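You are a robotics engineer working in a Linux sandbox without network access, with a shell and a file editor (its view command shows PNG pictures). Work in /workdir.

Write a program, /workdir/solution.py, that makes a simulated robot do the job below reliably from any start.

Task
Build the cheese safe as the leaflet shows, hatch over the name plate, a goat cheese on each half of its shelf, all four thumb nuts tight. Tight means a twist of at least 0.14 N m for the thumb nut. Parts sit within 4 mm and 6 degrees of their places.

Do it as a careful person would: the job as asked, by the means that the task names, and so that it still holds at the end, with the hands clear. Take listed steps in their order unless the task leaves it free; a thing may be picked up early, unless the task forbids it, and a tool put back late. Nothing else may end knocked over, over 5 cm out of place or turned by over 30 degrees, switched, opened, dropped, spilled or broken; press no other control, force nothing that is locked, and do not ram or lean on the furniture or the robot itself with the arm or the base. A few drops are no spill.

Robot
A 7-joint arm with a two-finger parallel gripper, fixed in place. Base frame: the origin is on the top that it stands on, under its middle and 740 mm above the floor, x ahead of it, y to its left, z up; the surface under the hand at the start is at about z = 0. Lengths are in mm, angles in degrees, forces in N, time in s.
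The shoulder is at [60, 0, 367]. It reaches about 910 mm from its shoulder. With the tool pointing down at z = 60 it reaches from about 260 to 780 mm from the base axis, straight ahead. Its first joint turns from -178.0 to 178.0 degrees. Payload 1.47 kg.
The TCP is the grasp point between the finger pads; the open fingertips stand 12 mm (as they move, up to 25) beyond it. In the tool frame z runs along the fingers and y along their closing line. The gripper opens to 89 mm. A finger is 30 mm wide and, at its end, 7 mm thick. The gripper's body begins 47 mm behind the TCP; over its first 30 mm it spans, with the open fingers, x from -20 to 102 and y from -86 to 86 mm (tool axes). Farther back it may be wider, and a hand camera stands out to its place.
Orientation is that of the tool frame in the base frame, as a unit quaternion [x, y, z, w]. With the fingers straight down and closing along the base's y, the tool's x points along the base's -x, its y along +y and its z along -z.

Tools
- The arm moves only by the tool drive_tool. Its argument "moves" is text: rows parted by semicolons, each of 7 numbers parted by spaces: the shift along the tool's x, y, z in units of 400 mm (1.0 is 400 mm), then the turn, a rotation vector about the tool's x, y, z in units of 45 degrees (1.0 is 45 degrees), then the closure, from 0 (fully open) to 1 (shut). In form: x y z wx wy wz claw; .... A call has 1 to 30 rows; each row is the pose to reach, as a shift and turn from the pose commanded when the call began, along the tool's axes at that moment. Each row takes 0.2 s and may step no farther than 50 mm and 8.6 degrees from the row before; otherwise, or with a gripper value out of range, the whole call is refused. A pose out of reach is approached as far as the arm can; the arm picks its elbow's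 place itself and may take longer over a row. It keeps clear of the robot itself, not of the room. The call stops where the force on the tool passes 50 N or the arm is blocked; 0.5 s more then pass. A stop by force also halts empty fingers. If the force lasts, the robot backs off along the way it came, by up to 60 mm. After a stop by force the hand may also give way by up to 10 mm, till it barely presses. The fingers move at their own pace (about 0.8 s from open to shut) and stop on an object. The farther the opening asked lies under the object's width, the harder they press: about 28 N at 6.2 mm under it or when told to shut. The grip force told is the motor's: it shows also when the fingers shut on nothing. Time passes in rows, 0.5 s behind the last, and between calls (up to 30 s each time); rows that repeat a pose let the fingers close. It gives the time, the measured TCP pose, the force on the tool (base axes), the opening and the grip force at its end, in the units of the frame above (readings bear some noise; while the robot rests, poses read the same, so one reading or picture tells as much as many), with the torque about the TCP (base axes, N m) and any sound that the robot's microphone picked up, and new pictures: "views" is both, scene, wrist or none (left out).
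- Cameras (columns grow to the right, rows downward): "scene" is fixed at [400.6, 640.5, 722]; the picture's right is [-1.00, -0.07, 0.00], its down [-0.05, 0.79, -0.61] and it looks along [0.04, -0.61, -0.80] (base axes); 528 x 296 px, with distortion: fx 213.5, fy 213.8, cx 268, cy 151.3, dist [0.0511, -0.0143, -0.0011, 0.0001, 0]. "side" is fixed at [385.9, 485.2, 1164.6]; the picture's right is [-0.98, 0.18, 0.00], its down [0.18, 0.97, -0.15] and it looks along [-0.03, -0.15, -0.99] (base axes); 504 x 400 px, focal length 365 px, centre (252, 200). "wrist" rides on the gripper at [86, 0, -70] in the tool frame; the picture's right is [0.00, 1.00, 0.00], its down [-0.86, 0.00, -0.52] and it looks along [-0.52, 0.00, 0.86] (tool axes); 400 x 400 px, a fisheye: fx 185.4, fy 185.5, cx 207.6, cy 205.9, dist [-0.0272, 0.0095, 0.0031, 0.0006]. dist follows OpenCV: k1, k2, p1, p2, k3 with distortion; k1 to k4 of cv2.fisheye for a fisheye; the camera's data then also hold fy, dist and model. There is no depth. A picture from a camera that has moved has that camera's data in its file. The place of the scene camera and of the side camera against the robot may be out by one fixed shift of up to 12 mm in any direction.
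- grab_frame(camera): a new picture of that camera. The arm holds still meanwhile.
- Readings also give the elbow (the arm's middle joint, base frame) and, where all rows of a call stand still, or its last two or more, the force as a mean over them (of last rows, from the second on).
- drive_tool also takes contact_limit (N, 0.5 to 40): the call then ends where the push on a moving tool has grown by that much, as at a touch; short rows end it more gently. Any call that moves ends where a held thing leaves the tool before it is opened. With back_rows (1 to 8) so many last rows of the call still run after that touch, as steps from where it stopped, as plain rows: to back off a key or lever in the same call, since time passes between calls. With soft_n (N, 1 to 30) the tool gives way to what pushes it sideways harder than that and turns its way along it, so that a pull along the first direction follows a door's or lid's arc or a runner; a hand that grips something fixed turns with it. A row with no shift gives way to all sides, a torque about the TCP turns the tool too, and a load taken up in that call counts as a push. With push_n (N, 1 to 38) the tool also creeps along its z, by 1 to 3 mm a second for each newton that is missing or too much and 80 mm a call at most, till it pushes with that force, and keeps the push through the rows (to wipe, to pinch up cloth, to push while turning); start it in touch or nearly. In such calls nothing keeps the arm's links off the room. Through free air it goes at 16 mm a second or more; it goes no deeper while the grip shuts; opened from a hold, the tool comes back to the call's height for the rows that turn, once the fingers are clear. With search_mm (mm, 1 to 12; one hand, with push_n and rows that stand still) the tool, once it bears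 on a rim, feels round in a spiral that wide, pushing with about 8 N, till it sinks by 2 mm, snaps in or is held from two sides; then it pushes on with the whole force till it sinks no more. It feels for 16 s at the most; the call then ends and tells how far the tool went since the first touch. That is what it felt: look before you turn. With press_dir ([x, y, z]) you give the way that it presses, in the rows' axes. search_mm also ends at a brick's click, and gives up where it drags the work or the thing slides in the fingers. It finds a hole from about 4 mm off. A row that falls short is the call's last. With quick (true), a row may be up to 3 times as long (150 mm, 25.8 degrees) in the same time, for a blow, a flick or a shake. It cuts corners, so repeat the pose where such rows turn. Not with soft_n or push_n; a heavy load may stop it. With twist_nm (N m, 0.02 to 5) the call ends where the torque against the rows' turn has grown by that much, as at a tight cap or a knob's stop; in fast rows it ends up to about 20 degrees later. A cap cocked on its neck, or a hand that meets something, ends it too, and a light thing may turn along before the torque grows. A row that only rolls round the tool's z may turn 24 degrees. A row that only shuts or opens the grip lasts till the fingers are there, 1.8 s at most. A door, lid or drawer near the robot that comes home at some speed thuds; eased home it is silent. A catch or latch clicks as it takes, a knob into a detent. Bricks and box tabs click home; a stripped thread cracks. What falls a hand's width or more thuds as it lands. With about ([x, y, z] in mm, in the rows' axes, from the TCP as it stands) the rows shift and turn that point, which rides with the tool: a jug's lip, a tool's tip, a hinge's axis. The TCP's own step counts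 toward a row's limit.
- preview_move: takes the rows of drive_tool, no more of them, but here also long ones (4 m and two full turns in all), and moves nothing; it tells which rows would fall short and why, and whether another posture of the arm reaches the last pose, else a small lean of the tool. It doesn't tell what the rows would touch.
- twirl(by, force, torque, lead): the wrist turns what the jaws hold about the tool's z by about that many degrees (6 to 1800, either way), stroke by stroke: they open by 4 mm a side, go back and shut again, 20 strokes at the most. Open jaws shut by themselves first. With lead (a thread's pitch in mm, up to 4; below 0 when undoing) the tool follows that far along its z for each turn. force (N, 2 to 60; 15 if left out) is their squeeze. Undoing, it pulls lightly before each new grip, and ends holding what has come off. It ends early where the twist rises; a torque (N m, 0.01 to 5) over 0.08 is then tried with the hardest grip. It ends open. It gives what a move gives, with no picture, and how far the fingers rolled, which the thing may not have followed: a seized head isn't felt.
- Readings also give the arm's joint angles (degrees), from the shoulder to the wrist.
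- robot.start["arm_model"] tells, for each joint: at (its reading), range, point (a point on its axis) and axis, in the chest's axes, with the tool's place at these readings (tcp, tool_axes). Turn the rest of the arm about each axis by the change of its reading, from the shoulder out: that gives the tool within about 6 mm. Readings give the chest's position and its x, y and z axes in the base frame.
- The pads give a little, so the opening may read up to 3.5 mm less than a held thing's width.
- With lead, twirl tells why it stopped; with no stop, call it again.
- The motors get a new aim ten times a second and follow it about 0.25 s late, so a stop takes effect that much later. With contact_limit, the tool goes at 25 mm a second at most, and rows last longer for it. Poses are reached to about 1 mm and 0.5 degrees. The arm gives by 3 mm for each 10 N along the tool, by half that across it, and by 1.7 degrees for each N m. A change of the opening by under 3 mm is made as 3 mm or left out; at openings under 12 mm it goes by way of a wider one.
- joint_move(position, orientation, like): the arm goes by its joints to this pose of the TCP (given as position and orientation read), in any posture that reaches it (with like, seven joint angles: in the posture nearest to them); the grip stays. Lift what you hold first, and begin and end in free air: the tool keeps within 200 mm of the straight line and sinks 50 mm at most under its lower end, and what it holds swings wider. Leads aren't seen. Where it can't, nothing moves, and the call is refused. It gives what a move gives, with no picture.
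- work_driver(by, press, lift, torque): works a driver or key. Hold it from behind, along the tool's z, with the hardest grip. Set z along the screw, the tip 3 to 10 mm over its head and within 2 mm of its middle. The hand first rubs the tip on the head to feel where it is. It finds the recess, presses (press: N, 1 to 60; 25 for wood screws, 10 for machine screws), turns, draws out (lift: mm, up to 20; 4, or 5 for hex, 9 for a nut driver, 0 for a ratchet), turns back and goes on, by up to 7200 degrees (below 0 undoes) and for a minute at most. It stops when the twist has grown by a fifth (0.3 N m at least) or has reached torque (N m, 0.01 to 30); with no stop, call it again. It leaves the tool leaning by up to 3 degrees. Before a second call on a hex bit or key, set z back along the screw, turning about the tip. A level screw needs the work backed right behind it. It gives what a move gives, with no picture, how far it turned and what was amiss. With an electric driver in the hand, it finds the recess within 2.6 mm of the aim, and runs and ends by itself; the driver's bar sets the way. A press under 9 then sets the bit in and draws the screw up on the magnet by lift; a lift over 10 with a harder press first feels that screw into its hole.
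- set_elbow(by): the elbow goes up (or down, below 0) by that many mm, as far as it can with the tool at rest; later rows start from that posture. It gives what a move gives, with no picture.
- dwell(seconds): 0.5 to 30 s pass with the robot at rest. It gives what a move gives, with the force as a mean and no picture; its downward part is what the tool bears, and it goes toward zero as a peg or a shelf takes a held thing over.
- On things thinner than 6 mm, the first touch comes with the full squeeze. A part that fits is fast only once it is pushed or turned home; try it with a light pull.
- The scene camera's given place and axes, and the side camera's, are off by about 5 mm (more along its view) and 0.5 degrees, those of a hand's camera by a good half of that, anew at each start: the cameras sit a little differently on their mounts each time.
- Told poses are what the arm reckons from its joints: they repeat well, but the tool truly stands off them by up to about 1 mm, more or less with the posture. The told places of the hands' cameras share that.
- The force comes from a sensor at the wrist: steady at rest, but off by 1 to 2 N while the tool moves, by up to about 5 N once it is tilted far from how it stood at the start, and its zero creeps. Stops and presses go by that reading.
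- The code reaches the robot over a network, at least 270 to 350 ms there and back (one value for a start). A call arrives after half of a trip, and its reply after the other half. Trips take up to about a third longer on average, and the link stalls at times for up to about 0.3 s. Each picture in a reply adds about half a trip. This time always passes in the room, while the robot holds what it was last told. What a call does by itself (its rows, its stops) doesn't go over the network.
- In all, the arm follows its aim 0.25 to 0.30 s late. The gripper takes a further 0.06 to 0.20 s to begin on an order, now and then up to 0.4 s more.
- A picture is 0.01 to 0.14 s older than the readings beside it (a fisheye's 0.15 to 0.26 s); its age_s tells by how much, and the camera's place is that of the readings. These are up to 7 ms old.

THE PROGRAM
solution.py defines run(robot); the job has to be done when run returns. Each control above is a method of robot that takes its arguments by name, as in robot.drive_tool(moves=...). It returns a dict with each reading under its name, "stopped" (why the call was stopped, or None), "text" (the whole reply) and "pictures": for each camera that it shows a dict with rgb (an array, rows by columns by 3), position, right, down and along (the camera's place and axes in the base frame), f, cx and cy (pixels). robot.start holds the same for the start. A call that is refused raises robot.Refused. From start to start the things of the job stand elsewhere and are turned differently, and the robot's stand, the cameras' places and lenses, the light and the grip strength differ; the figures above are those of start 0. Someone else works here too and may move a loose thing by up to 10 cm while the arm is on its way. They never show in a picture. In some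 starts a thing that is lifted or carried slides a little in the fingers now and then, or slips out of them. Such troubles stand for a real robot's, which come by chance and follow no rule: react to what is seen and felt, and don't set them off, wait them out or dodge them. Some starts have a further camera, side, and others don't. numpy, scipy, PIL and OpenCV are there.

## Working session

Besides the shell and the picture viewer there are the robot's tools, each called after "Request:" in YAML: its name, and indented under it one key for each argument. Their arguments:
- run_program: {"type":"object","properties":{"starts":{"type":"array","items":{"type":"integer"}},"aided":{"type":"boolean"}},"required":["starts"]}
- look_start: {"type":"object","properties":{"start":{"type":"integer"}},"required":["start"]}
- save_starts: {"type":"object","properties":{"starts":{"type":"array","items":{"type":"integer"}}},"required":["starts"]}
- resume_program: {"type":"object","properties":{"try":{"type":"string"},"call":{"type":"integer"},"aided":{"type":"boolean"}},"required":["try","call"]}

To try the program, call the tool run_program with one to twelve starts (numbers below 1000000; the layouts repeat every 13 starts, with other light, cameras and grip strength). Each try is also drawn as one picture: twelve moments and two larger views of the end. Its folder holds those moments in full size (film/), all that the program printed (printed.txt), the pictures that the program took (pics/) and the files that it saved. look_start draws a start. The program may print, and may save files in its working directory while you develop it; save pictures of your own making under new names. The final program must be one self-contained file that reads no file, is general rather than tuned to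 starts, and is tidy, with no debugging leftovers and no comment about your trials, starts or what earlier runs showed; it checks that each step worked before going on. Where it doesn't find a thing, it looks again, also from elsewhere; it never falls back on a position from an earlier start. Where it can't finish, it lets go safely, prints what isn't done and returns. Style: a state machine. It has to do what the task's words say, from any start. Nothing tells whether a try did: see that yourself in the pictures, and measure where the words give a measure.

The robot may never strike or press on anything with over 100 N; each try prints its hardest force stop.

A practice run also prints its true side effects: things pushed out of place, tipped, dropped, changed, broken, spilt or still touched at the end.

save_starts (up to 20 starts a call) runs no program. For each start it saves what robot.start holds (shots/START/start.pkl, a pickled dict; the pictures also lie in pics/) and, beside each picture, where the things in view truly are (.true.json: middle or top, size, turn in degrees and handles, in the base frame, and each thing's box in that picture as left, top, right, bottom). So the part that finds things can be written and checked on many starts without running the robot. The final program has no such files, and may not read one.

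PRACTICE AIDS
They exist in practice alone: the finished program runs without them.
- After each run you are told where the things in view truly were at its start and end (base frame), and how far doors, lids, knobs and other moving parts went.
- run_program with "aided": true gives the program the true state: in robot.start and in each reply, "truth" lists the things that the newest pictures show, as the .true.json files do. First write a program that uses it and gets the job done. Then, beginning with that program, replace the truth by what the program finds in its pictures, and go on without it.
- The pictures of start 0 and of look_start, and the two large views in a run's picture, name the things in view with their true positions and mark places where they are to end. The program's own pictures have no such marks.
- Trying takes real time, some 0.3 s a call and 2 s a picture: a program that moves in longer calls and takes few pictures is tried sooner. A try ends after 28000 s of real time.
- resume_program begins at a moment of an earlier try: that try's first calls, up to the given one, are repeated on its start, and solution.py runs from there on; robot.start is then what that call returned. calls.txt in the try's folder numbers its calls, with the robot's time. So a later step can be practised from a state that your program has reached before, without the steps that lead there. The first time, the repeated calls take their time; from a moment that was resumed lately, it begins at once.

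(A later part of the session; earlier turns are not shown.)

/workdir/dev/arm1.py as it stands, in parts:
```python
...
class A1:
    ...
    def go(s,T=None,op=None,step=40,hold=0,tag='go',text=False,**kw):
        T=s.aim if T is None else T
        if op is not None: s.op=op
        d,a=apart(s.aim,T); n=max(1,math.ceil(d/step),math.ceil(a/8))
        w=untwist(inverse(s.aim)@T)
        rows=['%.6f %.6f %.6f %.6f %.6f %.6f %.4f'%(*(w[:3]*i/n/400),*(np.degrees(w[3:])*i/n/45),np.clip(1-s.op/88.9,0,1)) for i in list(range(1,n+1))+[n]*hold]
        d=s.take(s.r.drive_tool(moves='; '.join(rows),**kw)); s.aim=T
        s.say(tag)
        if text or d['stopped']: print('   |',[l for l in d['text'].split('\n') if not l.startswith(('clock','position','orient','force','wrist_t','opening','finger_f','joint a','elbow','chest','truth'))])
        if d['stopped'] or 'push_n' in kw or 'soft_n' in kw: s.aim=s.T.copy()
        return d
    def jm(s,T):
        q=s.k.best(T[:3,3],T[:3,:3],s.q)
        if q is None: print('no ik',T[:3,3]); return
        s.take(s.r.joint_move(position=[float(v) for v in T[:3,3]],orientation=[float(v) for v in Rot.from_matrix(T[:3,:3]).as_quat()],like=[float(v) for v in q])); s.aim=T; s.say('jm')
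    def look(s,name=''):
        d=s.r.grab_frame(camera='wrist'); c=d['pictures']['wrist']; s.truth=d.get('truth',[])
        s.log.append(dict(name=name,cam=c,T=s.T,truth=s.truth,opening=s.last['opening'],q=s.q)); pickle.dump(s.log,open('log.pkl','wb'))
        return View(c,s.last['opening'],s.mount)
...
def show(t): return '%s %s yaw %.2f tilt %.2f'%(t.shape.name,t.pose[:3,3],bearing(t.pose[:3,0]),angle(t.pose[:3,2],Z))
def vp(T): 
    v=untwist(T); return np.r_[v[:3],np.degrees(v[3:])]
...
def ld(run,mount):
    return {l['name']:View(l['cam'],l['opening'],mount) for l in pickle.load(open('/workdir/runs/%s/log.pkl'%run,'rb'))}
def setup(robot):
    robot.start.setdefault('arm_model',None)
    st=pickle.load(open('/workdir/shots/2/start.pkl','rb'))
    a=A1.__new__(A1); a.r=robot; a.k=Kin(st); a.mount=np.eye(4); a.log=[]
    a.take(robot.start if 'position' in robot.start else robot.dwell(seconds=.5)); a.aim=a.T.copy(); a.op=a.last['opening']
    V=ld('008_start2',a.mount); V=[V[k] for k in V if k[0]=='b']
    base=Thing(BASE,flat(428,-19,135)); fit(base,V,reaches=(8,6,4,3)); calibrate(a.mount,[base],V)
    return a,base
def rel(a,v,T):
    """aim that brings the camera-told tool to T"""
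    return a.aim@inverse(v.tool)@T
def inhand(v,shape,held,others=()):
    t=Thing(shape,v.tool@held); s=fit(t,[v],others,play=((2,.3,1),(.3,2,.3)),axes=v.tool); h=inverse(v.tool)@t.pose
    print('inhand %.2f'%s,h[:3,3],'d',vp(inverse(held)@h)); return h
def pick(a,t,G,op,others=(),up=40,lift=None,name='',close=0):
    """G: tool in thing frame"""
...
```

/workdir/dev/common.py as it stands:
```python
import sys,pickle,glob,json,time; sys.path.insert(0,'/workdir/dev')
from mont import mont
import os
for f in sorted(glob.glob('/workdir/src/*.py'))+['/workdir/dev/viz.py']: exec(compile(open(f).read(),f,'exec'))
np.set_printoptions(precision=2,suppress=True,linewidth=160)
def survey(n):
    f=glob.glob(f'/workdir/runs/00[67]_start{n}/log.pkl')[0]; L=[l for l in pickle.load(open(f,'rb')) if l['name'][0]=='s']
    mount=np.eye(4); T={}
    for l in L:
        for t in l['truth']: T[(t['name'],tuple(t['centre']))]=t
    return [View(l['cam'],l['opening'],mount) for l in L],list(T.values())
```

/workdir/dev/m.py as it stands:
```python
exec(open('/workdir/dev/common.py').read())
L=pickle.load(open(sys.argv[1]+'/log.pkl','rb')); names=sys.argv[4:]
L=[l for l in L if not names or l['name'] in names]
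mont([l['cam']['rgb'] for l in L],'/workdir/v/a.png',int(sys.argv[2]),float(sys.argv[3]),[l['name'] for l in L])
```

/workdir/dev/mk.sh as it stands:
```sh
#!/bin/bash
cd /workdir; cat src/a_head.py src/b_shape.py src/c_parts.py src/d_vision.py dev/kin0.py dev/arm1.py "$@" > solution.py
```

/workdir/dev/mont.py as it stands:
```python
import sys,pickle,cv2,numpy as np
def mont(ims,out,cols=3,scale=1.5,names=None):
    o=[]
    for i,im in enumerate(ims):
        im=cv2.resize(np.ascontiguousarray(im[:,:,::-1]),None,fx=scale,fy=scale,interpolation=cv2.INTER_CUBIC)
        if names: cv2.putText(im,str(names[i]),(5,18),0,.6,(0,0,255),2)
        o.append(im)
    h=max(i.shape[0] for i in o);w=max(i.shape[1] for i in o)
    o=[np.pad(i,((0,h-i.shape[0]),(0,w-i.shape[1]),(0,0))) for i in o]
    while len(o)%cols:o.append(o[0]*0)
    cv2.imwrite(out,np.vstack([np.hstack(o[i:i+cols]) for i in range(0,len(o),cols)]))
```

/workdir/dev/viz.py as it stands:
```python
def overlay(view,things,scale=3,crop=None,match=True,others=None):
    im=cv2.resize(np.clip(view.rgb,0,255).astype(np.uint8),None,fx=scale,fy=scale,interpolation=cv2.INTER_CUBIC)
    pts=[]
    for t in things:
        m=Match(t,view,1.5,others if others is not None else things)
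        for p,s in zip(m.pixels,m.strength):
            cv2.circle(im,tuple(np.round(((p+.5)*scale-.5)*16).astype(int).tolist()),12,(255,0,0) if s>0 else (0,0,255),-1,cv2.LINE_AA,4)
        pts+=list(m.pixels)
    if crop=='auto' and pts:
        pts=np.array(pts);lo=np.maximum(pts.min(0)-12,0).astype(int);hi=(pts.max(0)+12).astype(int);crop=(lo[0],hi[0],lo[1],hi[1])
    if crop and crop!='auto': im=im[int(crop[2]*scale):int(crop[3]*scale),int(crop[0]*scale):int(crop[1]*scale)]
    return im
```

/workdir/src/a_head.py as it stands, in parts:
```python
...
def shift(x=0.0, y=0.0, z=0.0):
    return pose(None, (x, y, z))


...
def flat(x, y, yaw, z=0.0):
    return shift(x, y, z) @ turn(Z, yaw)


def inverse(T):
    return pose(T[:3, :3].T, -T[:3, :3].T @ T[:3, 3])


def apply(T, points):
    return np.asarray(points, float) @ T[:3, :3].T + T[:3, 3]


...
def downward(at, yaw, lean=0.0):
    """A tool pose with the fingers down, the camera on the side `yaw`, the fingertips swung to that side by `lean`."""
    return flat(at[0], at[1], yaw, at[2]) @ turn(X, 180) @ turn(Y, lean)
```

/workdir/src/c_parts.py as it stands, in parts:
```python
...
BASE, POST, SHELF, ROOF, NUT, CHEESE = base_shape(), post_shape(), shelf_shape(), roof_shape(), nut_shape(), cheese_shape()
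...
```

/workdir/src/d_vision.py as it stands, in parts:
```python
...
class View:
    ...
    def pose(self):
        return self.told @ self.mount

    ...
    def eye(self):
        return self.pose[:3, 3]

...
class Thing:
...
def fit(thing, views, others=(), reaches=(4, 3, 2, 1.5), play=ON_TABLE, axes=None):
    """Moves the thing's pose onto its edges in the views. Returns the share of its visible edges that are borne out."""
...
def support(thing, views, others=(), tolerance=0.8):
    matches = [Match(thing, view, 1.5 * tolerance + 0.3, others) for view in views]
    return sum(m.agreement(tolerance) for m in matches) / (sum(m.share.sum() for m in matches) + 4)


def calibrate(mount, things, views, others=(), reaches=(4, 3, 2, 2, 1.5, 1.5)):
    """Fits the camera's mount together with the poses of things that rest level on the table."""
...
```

Request:
resume_program:
  try: "008_start2"
  call: 37
  aided: true

```text
start 2: the program ran to its end; ended at 85 s after 14 calls; force stops 0; side effects: safe post is still touched; picture: runs/009_start2/film.png
truly, at the start (base frame, mm): slate base middle [428.0, -19.0, 92.0], turned 135.0 degrees; grooved post middle [523.0, 100.0, 73.0], turned -20.0 degrees; grooved post middle [529.0, 237.0, 73.0], turned 19.0 degrees; grooved post middle [508.0, 308.0, 73.0], turned -36.0 degrees; grooved post middle [246.0, 483.0, 73.0], turned 3.0 degrees; short screen middle [410.0, 226.0, 39.0], turned -135.0 degrees; short screen middle [382.0, 255.0, 39.0], turned -135.0 degrees; short screen middle [353.0, 283.0, 39.0], turned -135.0 degrees; short screen middle [325.0, 311.0, 39.0], turned -135.0 degrees; long screen middle [297.0, 339.0, 39.0], turned -135.0 degrees; long screen middle [269.0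, 368.0, 39.0], turned -135.0 degrees; sliding hatch middle [240.0, 396.0, 93.0], turned -135.0 degrees; divided shelf middle [797.0, -116.0, 17.0], turned 134.0 degrees; goat cheese middle [665.0, -50.0, 15.0], turned 51.0 degrees; goat cheese middle [737.0, 50.0, 21.0], turned -15.0 degrees; notched roof middle [613.0, -244.0, 22.0], turned 161.0 degrees
truly, at the end (base frame, mm): slate base middle [428.0, -19.0, 92.0], turned 135.0 degrees; grooved post middle [535.0, -39.0, 93.0], turned 135.0 degrees; grooved post middle [409.0, 86.0, 254.0], turned -135.0 degrees; grooved post middle [508.0, 308.0, 73.0], turned -36.0 degrees; grooved post middle [246.0, 483.0, 73.0], turned 3.0 degrees; short screen middle [410.0, 226.0, 39.0], turned -135.0 degrees; short screen middle [382.0, 255.0, 39.0], turned -135.0 degrees; short screen middle [353.0, 283.0, 39.0], turned -135.0 degrees; short screen middle [325.0, 311.0, 39.0], turned -135.0 degrees; long screen middle [297.0, 339.0, 39.0], turned -135.0 degrees; long screen middle [269.0, 368.0, 39.0], turned -135.0 degrees; sliding hatch middle [240.0, 396.0, 93.0], turned -135.0 degrees; divided shelf middle [797.0, -116.0, 17.0], turned 134.0 degrees; goat cheese middle [665.0, -50.0, 15.0], turned 51.0 degrees; goat cheese middle [737.0, 50.0, 21.0], turned -15.0 degrees; notched roof middle [613.0, -244.0, 22.0], turned 161.0 degrees
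go t62 [535.  -37.8 328.2] err [ 0.2 -0.3  0.4] [-0.19 -0.17  0.  ] F [0.3, 0.0, -0.2] M [0.01, 0.05, 0.0] op 50.5 0.1 
jm t65 [528.9 236.6 260.2] err [-0.1 -0.4  0.2] [ 0.09 -0.07  0.04] F [0.5, 0.0, 0.1] M [0.01, 0.08, 0.0] op 50.5 0.1 
go t67 [529.  236.3 177. ] err [ 0.  -0.7  0. ] [ 0.19 -0.13  0.04] F [0.5, 0.0, 0.2] M [0.0, 0.06, -0.02] op 50.5 0.0 
fit 0.7523803071914044 post [529.9  239.09   0.79] yaw 19.31 tilt 0.66
go t71 [529.9 238.6 138.1] err [0.51 0.17 0.23] [-0.09  0.13 -0.22] F [0.2, -0.1, -0.1] M [0.01, 0.04, 0.0] op 50.5 0.2 
go t73 [529.9 238.5 137.9] err [0.51 0.07 0.03] [-0.09  0.13 -0.22] F [0.1, 0.0, 0.0] M [0.01, 0.05, 0.0] op 30.0 28.1 
   | ['mean force: [0.19, -0.1, -0.04]', "joints allow a turn about the tool's z of: [300.0, -130.0]"]
go t77 [529.  238.4 368.3] err [-0.39 -0.03  0.43] [-0.06 -0.03 -0.06] F [0.4, 0.0, -0.7] M [0.01, 0.06, -0.01] op 30.0 27.8 
inhand 0.81 [ -1.68  -1.89 137.47] d [-0.64 -0.56 -0.19 -0.18  0.38  0.18]
jm t82 [408.   88.7 330.8] err [-0.26  0.29 -0.42] [ 0.17 -0.03  0.16] F [0.5, 0.0, -0.6] M [-0.01, 0.08, -0.01] op 30.0 28.4 
inhand 0.84 [ -1.39  -2.3  137.34] d [-0.41  0.29  0.13  0.12  0.15  0.1 ]
0.8152702870794392 [-0.74  0.82  0.5   0.05 -0.04 -0.13]
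go t83 [409.3  86.2 325.3] err [ 0.21 -0.03  0.66] [-0.1   0.1  -0.11] F [0.8, 0.0, -0.3] M [0.01, 0.11, 0.01] op 30.0 27.4 
go t85 [409.7  86.8 319.1] err [ 0.61  0.57 19.46] [-0.25  0.04 -0.11] F [0.2, 0.2, -0.2] M [0.01, 0.08, -0.01] op 30.0 27.8 stopped in row 4: the force on the tool changed by as much as was asked; the commanded pose now lies on the row's line, as far along as the tool got
   | ["joints allow a turn about the tool's z of: [170.0, -290.0]", "stopped in row 4: the force on the tool changed by as much as was asked; the commanded pose now lies on the row's line, as far along as the tool got"]
```

```bash
cd /workdir && cat > dev/t4.py <<'E'
exec(open('/workdir/dev/common.py').read())
exec(open('/workdir/dev/arm1.py').read())
mount=np.eye(4)
V=ld('008_start2',mount);V.update(ld('009_start2',mount))
for keys in (['b-135','b-45','b45','b135'],['b-135','b-45','b45','b135','p70','p-20','p','g0'],):
    mount[:]=np.eye(4);B=[V[k] for k in keys]
    base=Thing(BASE,flat(428,-19,135)); fit(base,B,reaches=(8,6,4,3)); 
    for i in range(3):
        calibrate(mount,[base],B); print(show(base),vp(mount),support(base,B),base.pose[:3,2]*57.3); 
    for k in ('g1','g3','h1','p5293','h529'):
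        v=V[k];t=Thing(POST,v.tool@inverse(downward((0,0,137),0 if k[0] in 'gh' and len(k)<3 else 90)));fit(t,[v],play=((3,3,3),(3,3,3)));h=inverse(v.tool)@t.pose
        print(k,'bottom',h[:3,3],'top',apply(h,(0,0,145)))
mont([overlay(V[k],[base],3,(60,340,30,310)) for k in keys[:4]],'v/a.png',2,1)
E
python dev/t4.py
```

```text
base [428.79 -18.6   -0.71] yaw 135.14 tilt 0.35 [-1.45 -0.47 -0.02 -0.1   0.27  0.11] 0.8160498288824795 [-0.24  0.25 57.3 ]
base [428.8  -18.61  -0.71] yaw 135.15 tilt 0.36 [-1.51 -0.51 -0.02 -0.1   0.27  0.12] 0.815667019288864 [-0.25  0.27 57.3 ]
base [428.81 -18.62  -0.71] yaw 135.15 tilt 0.37 [-1.52 -0.52 -0.02 -0.11  0.28  0.12] 0.8155070511445164 [-0.25  0.27 57.3 ]
g1 bottom [ -0.12   0.81 138.54] top [-2.18 -1.58 -6.43]
g3 bottom [  0.7    0.77 138.05] top [-1.47 -1.53 -6.92]
h1 bottom [  0.75   1.14 137.8 ] top [-0.93 -1.31 -7.18]
p5293 bottom [ -1.68  -2.01 137.55] top [-0.97 -0.64 -7.44]
h529 bottom [ -1.65  -2.47 137.46] top [-1.05 -0.68 -7.53]
base [428.69 -18.62  -0.55] yaw 135.39 tilt 0.33 [-0.98 -1.05  0.22 -0.21  0.23 -0.18] 0.7870461815721151 [-0.12  0.3  57.3 ]
base [428.68 -18.62  -0.56] yaw 135.39 tilt 0.32 [-1.02 -1.11  0.23 -0.22  0.24 -0.17] 0.7866997106832189 [-0.11  0.3  57.3 ]
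base [428.67 -18.62  -0.56] yaw 135.39 tilt 0.32 [-1.02 -1.12  0.23 -0.22  0.24 -0.17] 0.7865337939213192 [-0.1   0.31 57.3 ]
g1 bottom [ -0.23   1.01 138.92] top [-1.95 -0.94 -6.06]
g3 bottom [  0.68   0.95 138.43] top [-1.22 -0.88 -6.55]
h1 bottom [  0.74   1.32 138.16] top [-0.66 -0.67 -6.82]
p5293 bottom [ -1.7   -1.82 137.91] top [-0.71  0.01 -7.08]
h529 bottom [ -1.71  -2.27 137.81] top [-0.79 -0.03 -7.17]
```

View /workdir/v/a.png

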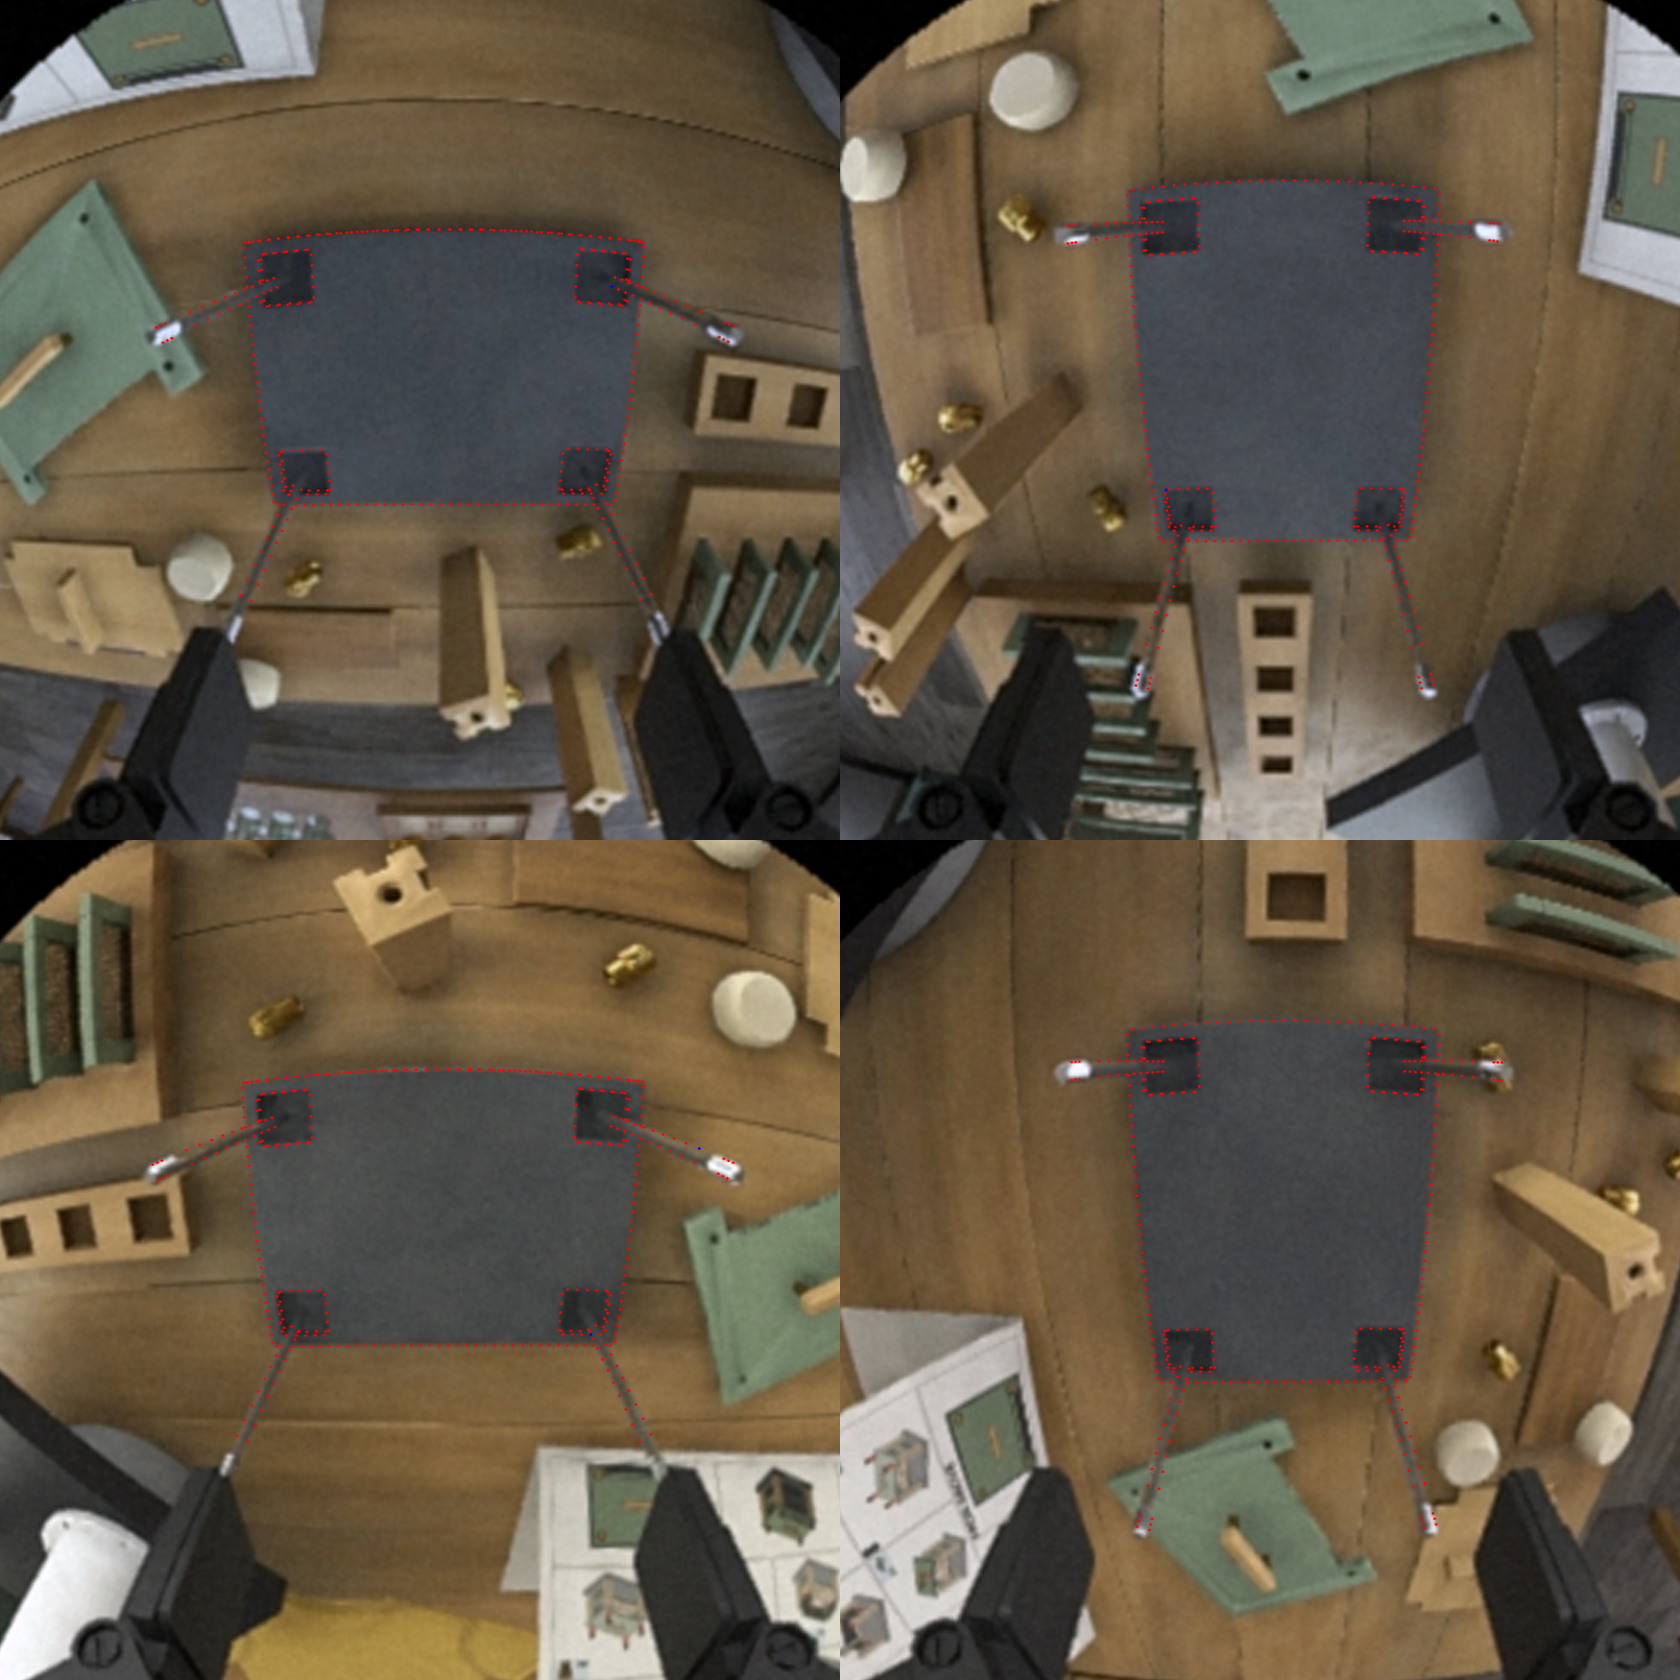

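```bash
cd /workdir && cat >> dev/t4.py <<'E'
o=[]
for k in ('g3','h1','p5293','h529'):
    v=V[k];t=Thing(POST,v.tool@inverse(downward((0,0,137),0 if k[0] in 'gh' and len(k)<3 else 90)));fit(t,[v],play=((3,3,3),(3,3,3)))
    o.append(overlay(v,[t],6,(170,245,150,310)))
mont(o,'v/a.png',4,1)
E
python dev/t4.py >/dev/null
```

```text
(no output)
```

View /workdir/v/a.png

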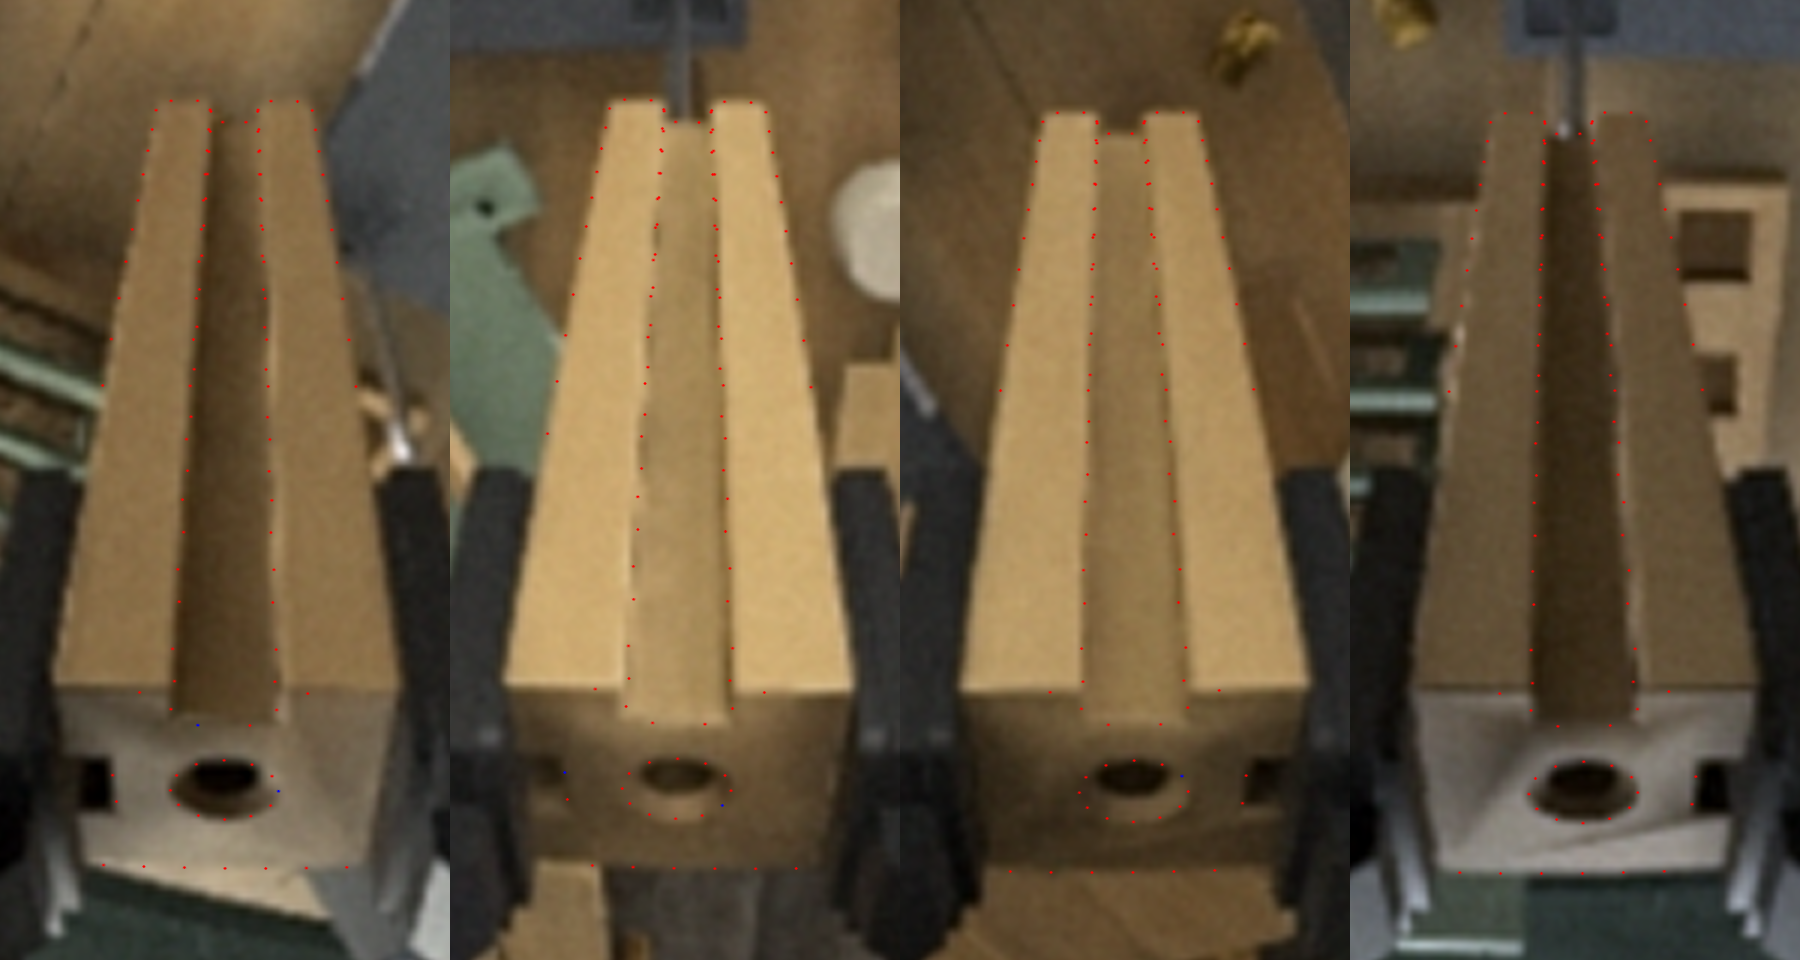

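```bash
cd /workdir && tail -3 runs/009_start2/calls.txt; python - <<'E'
p='/workdir/dev/arm1.py';s=open(p).read()
s=s.replace("play=((2,.3,1),(.3,2,.3)),axes=v.tool","play=((2,2,1),(1,2,1)),axes=v.tool")
s=s.replace("if text or d['stopped']: print(","if text: print(")
open(p,'w').write(s)
E
cat > dev/e5.py <<'E'
def run(robot):
    a,base=setup(robot); a.op=0
    things=[base,Thing(POST,base.pose@flat(-90,-62,0,20)),Thing(POST,base.pose@flat(90,-62,90,20))]
    def down():
        for i in range(3): a.go(shift(0,0,-3)@a.aim,step=3,hold=2)
        a.go(shift(0,0,-(a.aim[2,3]-167))@a.aim,step=20,contact_limit=12)
        a.go(shift(0,0,-15)@a.aim,step=4,contact_limit=10)
        a.go(op=50); a.go(shift(0,0,120)@a.aim)
    down()
    for (x,y,w),(cx,cy,cw),gy in zip([(508,308,-36),(246,483,3)],[(90,62,180),(-90,62,-90)],(0,90)):
        post=Thing(POST,flat(x,y,w))
        held=pick(a,post,downward((0,0,137),gy),50,name='p%d'%x,lift=230)
        slot=base.pose@flat(cx,cy,cw,20)
        a.jm(shift(0,0,175)@slot@inverse(held)); v=a.look('h%d'%x); held=inhand(v,POST,held)
        b=Thing(BASE,base.pose); print(fit(b,[v],things[1:]+[Thing(POST,v.tool@held)],play=((1,1,.3),(.1,.1,.3))),vp(inverse(base.pose)@b.pose))
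        slot=b.pose@flat(cx,cy,cw,20)
        a.go(rel(a,v,shift(0,0,166)@slot@inverse(held)),step=10)
        down(); things.append(Thing(POST,slot))
    a.look('end')
E
dev/mk.sh dev/e5.py
```

```text
49 82.0 s grab_frame
50 83.3 s drive_tool
51 85.0 s drive_tool
```

Request:
resume_program:
  try: "009_start2"
  call: 51

```text
start 2: the program ran to its end; ended at 172 s after 46 calls; force stops 0; side effects: none; picture: runs/010_start2/film.png
truly, at the start (base frame, mm): slate base middle [428.0, -19.0, 92.0], turned 135.0 degrees; grooved post middle [523.0, 100.0, 73.0], turned -20.0 degrees; grooved post middle [529.0, 237.0, 73.0], turned 19.0 degrees; grooved post middle [508.0, 308.0, 73.0], turned -36.0 degrees; grooved post middle [246.0, 483.0, 73.0], turned 3.0 degrees; short screen middle [410.0, 226.0, 39.0], turned -135.0 degrees; short screen middle [382.0, 255.0, 39.0], turned -135.0 degrees; short screen middle [353.0, 283.0, 39.0], turned -135.0 degrees; short screen middle [325.0, 311.0, 39.0], turned -135.0 degrees; long screen middle [297.0, 339.0, 39.0], turned -135.0 degrees; long screen middle [269.0, 368.0, 39.0], turned -135.0 degrees; sliding hatch middle [240.0, 396.0, 93.0], turned -135.0 degrees; divided shelf middle [797.0, -116.0, 17.0], turned 134.0 degrees; goat cheese middle [665.0, -50.0, 15.0], turned 51.0 degrees; goat cheese middle [737.0, 50.0, 21.0], turned -15.0 degrees; notched roof middle [613.0, -244.0, 22.0], turned 161.0 degrees
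truly, at the end (base frame, mm): slate base middle [428.0, -20.0, 92.0], turned 135.0 degrees; grooved post middle [535.0, -38.0, 93.0], turned 135.0 degrees; grooved post middle [408.0, 87.0, 93.0], turned -135.0 degrees; grooved post middle [320.0, -1.0, 97.0], turned -49.0 degrees; grooved post middle [449.0, -126.0, 93.0], turned 45.0 degrees; short screen middle [410.0, 226.0, 39.0], turned -135.0 degrees; short screen middle [382.0, 255.0, 39.0], turned -135.0 degrees; short screen middle [353.0, 283.0, 39.0], turned -135.0 degrees; short screen middle [325.0, 311.0, 39.0], turned -135.0 degrees; long screen middle [297.0, 339.0, 39.0], turned -135.0 degrees; long screen middle [269.0, 368.0, 39.0], turned -135.0 degrees; sliding hatch middle [240.0, 396.0, 93.0], turned -135.0 degrees; divided shelf middle [797.0, -116.0, 17.0], turned 134.0 degrees; goat cheese middle [665.0, -50.0, 15.0], turned 51.0 degrees; goat cheese middle [737.0, 50.0, 21.0], turned -15.0 degrees; notched roof middle [613.0, -244.0, 22.0], turned 161.0 degrees
r [ 0.  -0.8  0. ] [0. 0. 0.] F [0.5, -0.1, 0.3] M [0.0, 0.08, 0.0] op 50.5 0.1 
go t134 [323.6  -3.9 390. ] err [ 0.1 -1.1 -0.1] [0.04 0.11 0.11] F [0.7, -0.2, 0.1] M [0.02, 0.11, 0.01] op 50.5 0.0 
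jm t137 [244.7 482.8 258.9] err [-1.3 -0.2 -1.1] [-0.24 -0.09  0.08] F [0.0, -0.4, -0.4] M [0.04, 0.04, 0.0] op 50.5 0.0 
go t139 [245.5 483.3 176.7] err [-0.5  0.3 -0.3] [0.08 0.08 0.08] F [0.5, 0.1, 0.2] M [-0.01, 0.08, 0.0] op 50.5 0.0 
fit 0.7893625359322242 post [245.93 484.21   0.12] yaw 3.04 tilt 0.58
go t142 [245.4 482.7 137.5] err [-0.04 -0.47  0.3 ] [-0.11 -0.11  0.18] F [0.3, -0.1, 0.0] M [0.0, 0.05, 0.0] op 50.5 0.1 
go t143 [245.7 483.3 137.3] err [0.26 0.13 0.1 ] [-0.2  -0.04  0.18] F [0.4, 0.0, 0.4] M [0.04, 0.03, 0.0] op 30.0 28.0 
   | ['mean force: [0.33, -0.11, 0.41]', "joints allow a turn about the tool's z of: [220.0, -190.0]"]
go t148 [245.7 482.6 367.3] err [ 0.26 -0.57  0.1 ] [-0.11 -0.11  0.18] F [0.4, 0.0, -0.7] M [0.0, 0.06, -0.01] op 30.0 28.0 
inhand 0.83 [ -0.14  -1.62 136.75] d [-0.49  0.14  0.41  0.07  0.09 -0.03]
jm t152 [ 448.2 -124.9  331.7] err [-0.11 -0.56  0.09] [ 0.08 -0.08  0.13] F [0.5, 0.1, -0.4] M [-0.03, 0.08, -0.02] op 30.0 28.1 
inhand 0.81 [ -0.25  -1.51 137.07] d [ 0.11 -0.12 -0.31  0.09 -0.02 -0.54]
0.8415645090736362 [ 0.56 -0.74  0.36 -0.03 -0.01  0.1 ]
go t154 [ 448.1 -123.3  323.1] err [0.02 0.28 0.31] [ 0.11 -0.21  0.19] F [0.2, 0.0, -0.3] M [-0.01, 0.04, -0.01] op 30.0 28.2 
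go t155 [ 448.3 -123.1  319.4] err [ 0.22  0.48 -0.39] [ 0.11 -0.21  0.29] F [0.3, 0.0, -0.4] M [-0.01, 0.06, -0.01] op 30.0 28.1 
go t157 [ 447.8 -123.6  316.6] err [-0.28 -0.02 -0.19] [ 0.31 -0.04  0.29] F [0.1, -0.3, -0.5] M [-0.08, 0.15, 0.0] op 30.0 27.9 
go t159 [ 448.1 -123.7  314.1] err [ 0.02 -0.12  0.31] [ 0.26 -0.15  0.29] F [0.3, -0.5, -0.4] M [-0.06, 0.11, 0.0] op 30.0 27.7 
go t166 [ 448.6 -125.6  168.3] err [ 0.52 -2.02  1.3 ] [ 0.05 -0.06  0.19] F [0.8, -5.4, 1.5] M [0.08, 0.12, -0.01] op 30.0 28.0 
go t168 [ 448.5 -125.6  157.3] err [ 0.42 -2.02  5.3 ] [ 0.16 -0.1   0.08] F [1.7, -3.1, -0.1] M [0.0, 0.08, -0.02] op 30.0 28.3 stopped in row 4: the force on the tool changed by as much as was asked; the commanded pose now lies on the row's line, as far along as the tool got
go t169 [ 448.1 -123.3  157.2] err [-0.4  2.3 -0.1] [-0.11  0.04  0.  ] F [0.6, -0.1, 0.1] M [-0.02, 0.1, -0.01] op 50.5 0.0 
go t171 [ 447.5 -123.3  277.6] err [-1.   2.3  0.3] [-0.04 -0.11  0.  ] F [0.5, 0.0, 0.2] M [-0.02, 0.08, -0.01] op 50.5 0.0
```

```bash
cd /workdir && head -28 runs/010_start2/printed.txt | grep -v '|' ; python dev/m.py runs/010_start2 3 1.5
```

```text
go t88 [409.3  86.8 305.3] err [-0.3  0.1 -0.5] [0.15 0.06 0.  ] F [1.5, 0.9, -0.9] M [0.15, -0.06, -0.01] op 30.0 28.3 
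go t90 [409.4  86.1 303.5] err [-0.2 -0.6  0.7] [ 0.32 -0.13 -0.15] F [1.2, 2.0, 0.8] M [0.26, -0.03, -0.01] op 30.0 28.2 
go t91 [409.1  86.6 300.2] err [-0.5 -0.1  0.4] [0.3  0.12 0.  ] F [1.5, 1.2, 0.1] M [0.18, -0.15, 0.0] op 30.0 27.9 
go t97 [407.6  87.6 168.2] err [-2.   0.9  1.2] [ 0.36 -0.02 -0.25] F [-4.3, 7.4, 4.0] M [0.24, -0.15, -0.01] op 30.0 27.8 
go t99 [407.7  87.8 162. ] err [-1.9  1.1 10. ] [ 0.51  0.04 -0.4 ] F [-1.7, 4.7, 1.9] M [0.11, -0.02, 0.0] op 30.0 28.0 stopped in row 4: the force on the tool changed by as much as was asked; the commanded pose now lies on the row's line, as far along as the tool got
go t101 [407.6  87.7 161.9] err [-0.1 -0.1 -0.1] [0. 0. 0.] F [0.2, 0.0, 0.2] M [-0.01, 0.05, 0.01] op 49.7 0.1 
go t103 [409.8  86.9 282.5] err [ 2.1 -0.9  0.5] [-0.49  0.32  0.04] F [0.3, -0.1, 0.1] M [0.0, 0.05, 0.0] op 49.7 0.1 
jm t105 [508.3 308.6 260. ] err [0.3 0.6 0. ] [ 0.07 -0.14  0.  ] F [0.3, 0.0, 0.2] M [0.0, 0.06, 0.0] op 49.7 0.1 
go t107 [508.4 308.3 177.1] err [0.4 0.3 0.1] [ 0.22 -0.07  0.  ] F [0.3, 0.0, 0.1] M [0.0, 0.05, 0.0] op 49.7 0.0 
fit 0.7247234856159044 post [509.67 309.02   1.38] yaw -35.86 tilt 0.34
go t110 [508.5 308.5 137.9] err [-0.44 -0.16 -0.42] [ 0.   -0.26  0.13] F [0.4, 0.1, 0.1] M [-0.02, 0.07, 0.01] op 49.7 0.1 
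go t112 [508.6 308.8 138.6] err [-0.34  0.14  0.28] [0.11 0.07 0.13] F [0.6, -0.1, 0.1] M [0.0, 0.09, -0.01] op 30.0 27.8 
go t117 [508.9 308.3 368.7] err [-0.04 -0.36  0.38] [0.11 0.07 0.13] F [0.3, 0.3, -0.6] M [-0.06, 0.05, -0.01] op 30.0 27.7 
inhand 0.84 [ -2.    -0.1  137.91] d [-2.26 -0.18 -0.69 -0.48 -0.36  0.74]
jm t120 [321.3  -1.1 331.8] err [-0.25 -0.05  0.12] [ 0.    0.07 -0.3 ] F [0.5, -0.1, -0.5] M [0.01, 0.08, -0.01] op 30.0 28.4 
inhand 0.79 [ -2.72  -0.52 138.99] d [-0.72  0.44 -1.07  0.24 -0.39 -0.42]
0.842401231795892 [-1.33  0.59 -0.54  0.15  0.03 -0.03]
go t121 [323.6  -4.  323.3] err [-0.41 -0.12  0.11] [-0.06  0.16  0.03] F [0.4, 0.0, -0.5] M [0.0, 0.06, 0.0] op 30.0 27.7 
go t123 [323.6  -3.9 320.6] err [-0.41 -0.02  0.41] [-0.11  0.05 -0.08] F [0.2, 0.0, -0.2] M [0.03, 0.11, 0.0] op 30.0 28.4 
go t125 [323.5  -3.8 316.9] err [-0.51  0.08 -0.29] [-0.11  0.05 -0.08] F [0.1, 0.5, -0.7] M [0.08, 0.13, -0.01] op 30.0 27.7 
go t127 [323.5  -3.4 314.7] err [-0.51  0.48  0.51] [-0.11  0.05 -0.08] F [0.1, 0.4, -0.3] M [0.05, 0.12, 0.0] op 30.0 27.8 
go t130 [323.6  -2.8 270.2] err [ -0.41   1.08 103.2 ] [-0.11  0.05 -0.08] F [0.0, 0.3, -0.5] M [0.02, 0.09, -0.01] op 30.0 27.8 stopped in row 3: the force on the tool changed by as much as was asked; the commanded pose now lies on the row's line, as far along as the tool got
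go t131 [323.5  -2.8 270.1] err [-0.1  0.  14.9] [0. 0. 0.] F [0.0, 0.3, -0.2] M [0.05, 0.13, 0.0] op 30.0 27.3 stopped in row 3: the force on the tool changed by as much as was asked; the commanded pose now lies on the row's line, as far along as the tool got
go t133 [323.5  -3.6 270.1] err [ 0.  -0.8  0. ] [0. 0. 0.] F [0.5, -0.1, 0.3] M [0.0, 0.08, 0.0] op 50.5 0.1 
go t134 [323.6  -3.9 390. ] err [ 0.1 -1.1 -0.1] [0.04 0.11 0.11] F [0.7, -0.2, 0.1] M [0.02, 0.11, 0.01] op 50.5 0.0 
jm t137 [244.7 482.8 258.9] err [-1.3 -0.2 -1.1] [-0.24 -0.09  0.08] F [0.0, -0.4, -0.4] M [0.04, 0.04, 0.0] op 50.5 0.0 
go t139 [245.5 483.3 176.7] err [-0.5  0.3 -0.3] [0.08 0.08 0.08] F [0.5, 0.1, 0.2] M [-0.01, 0.08, 0.0] op 50.5 0.0 
```

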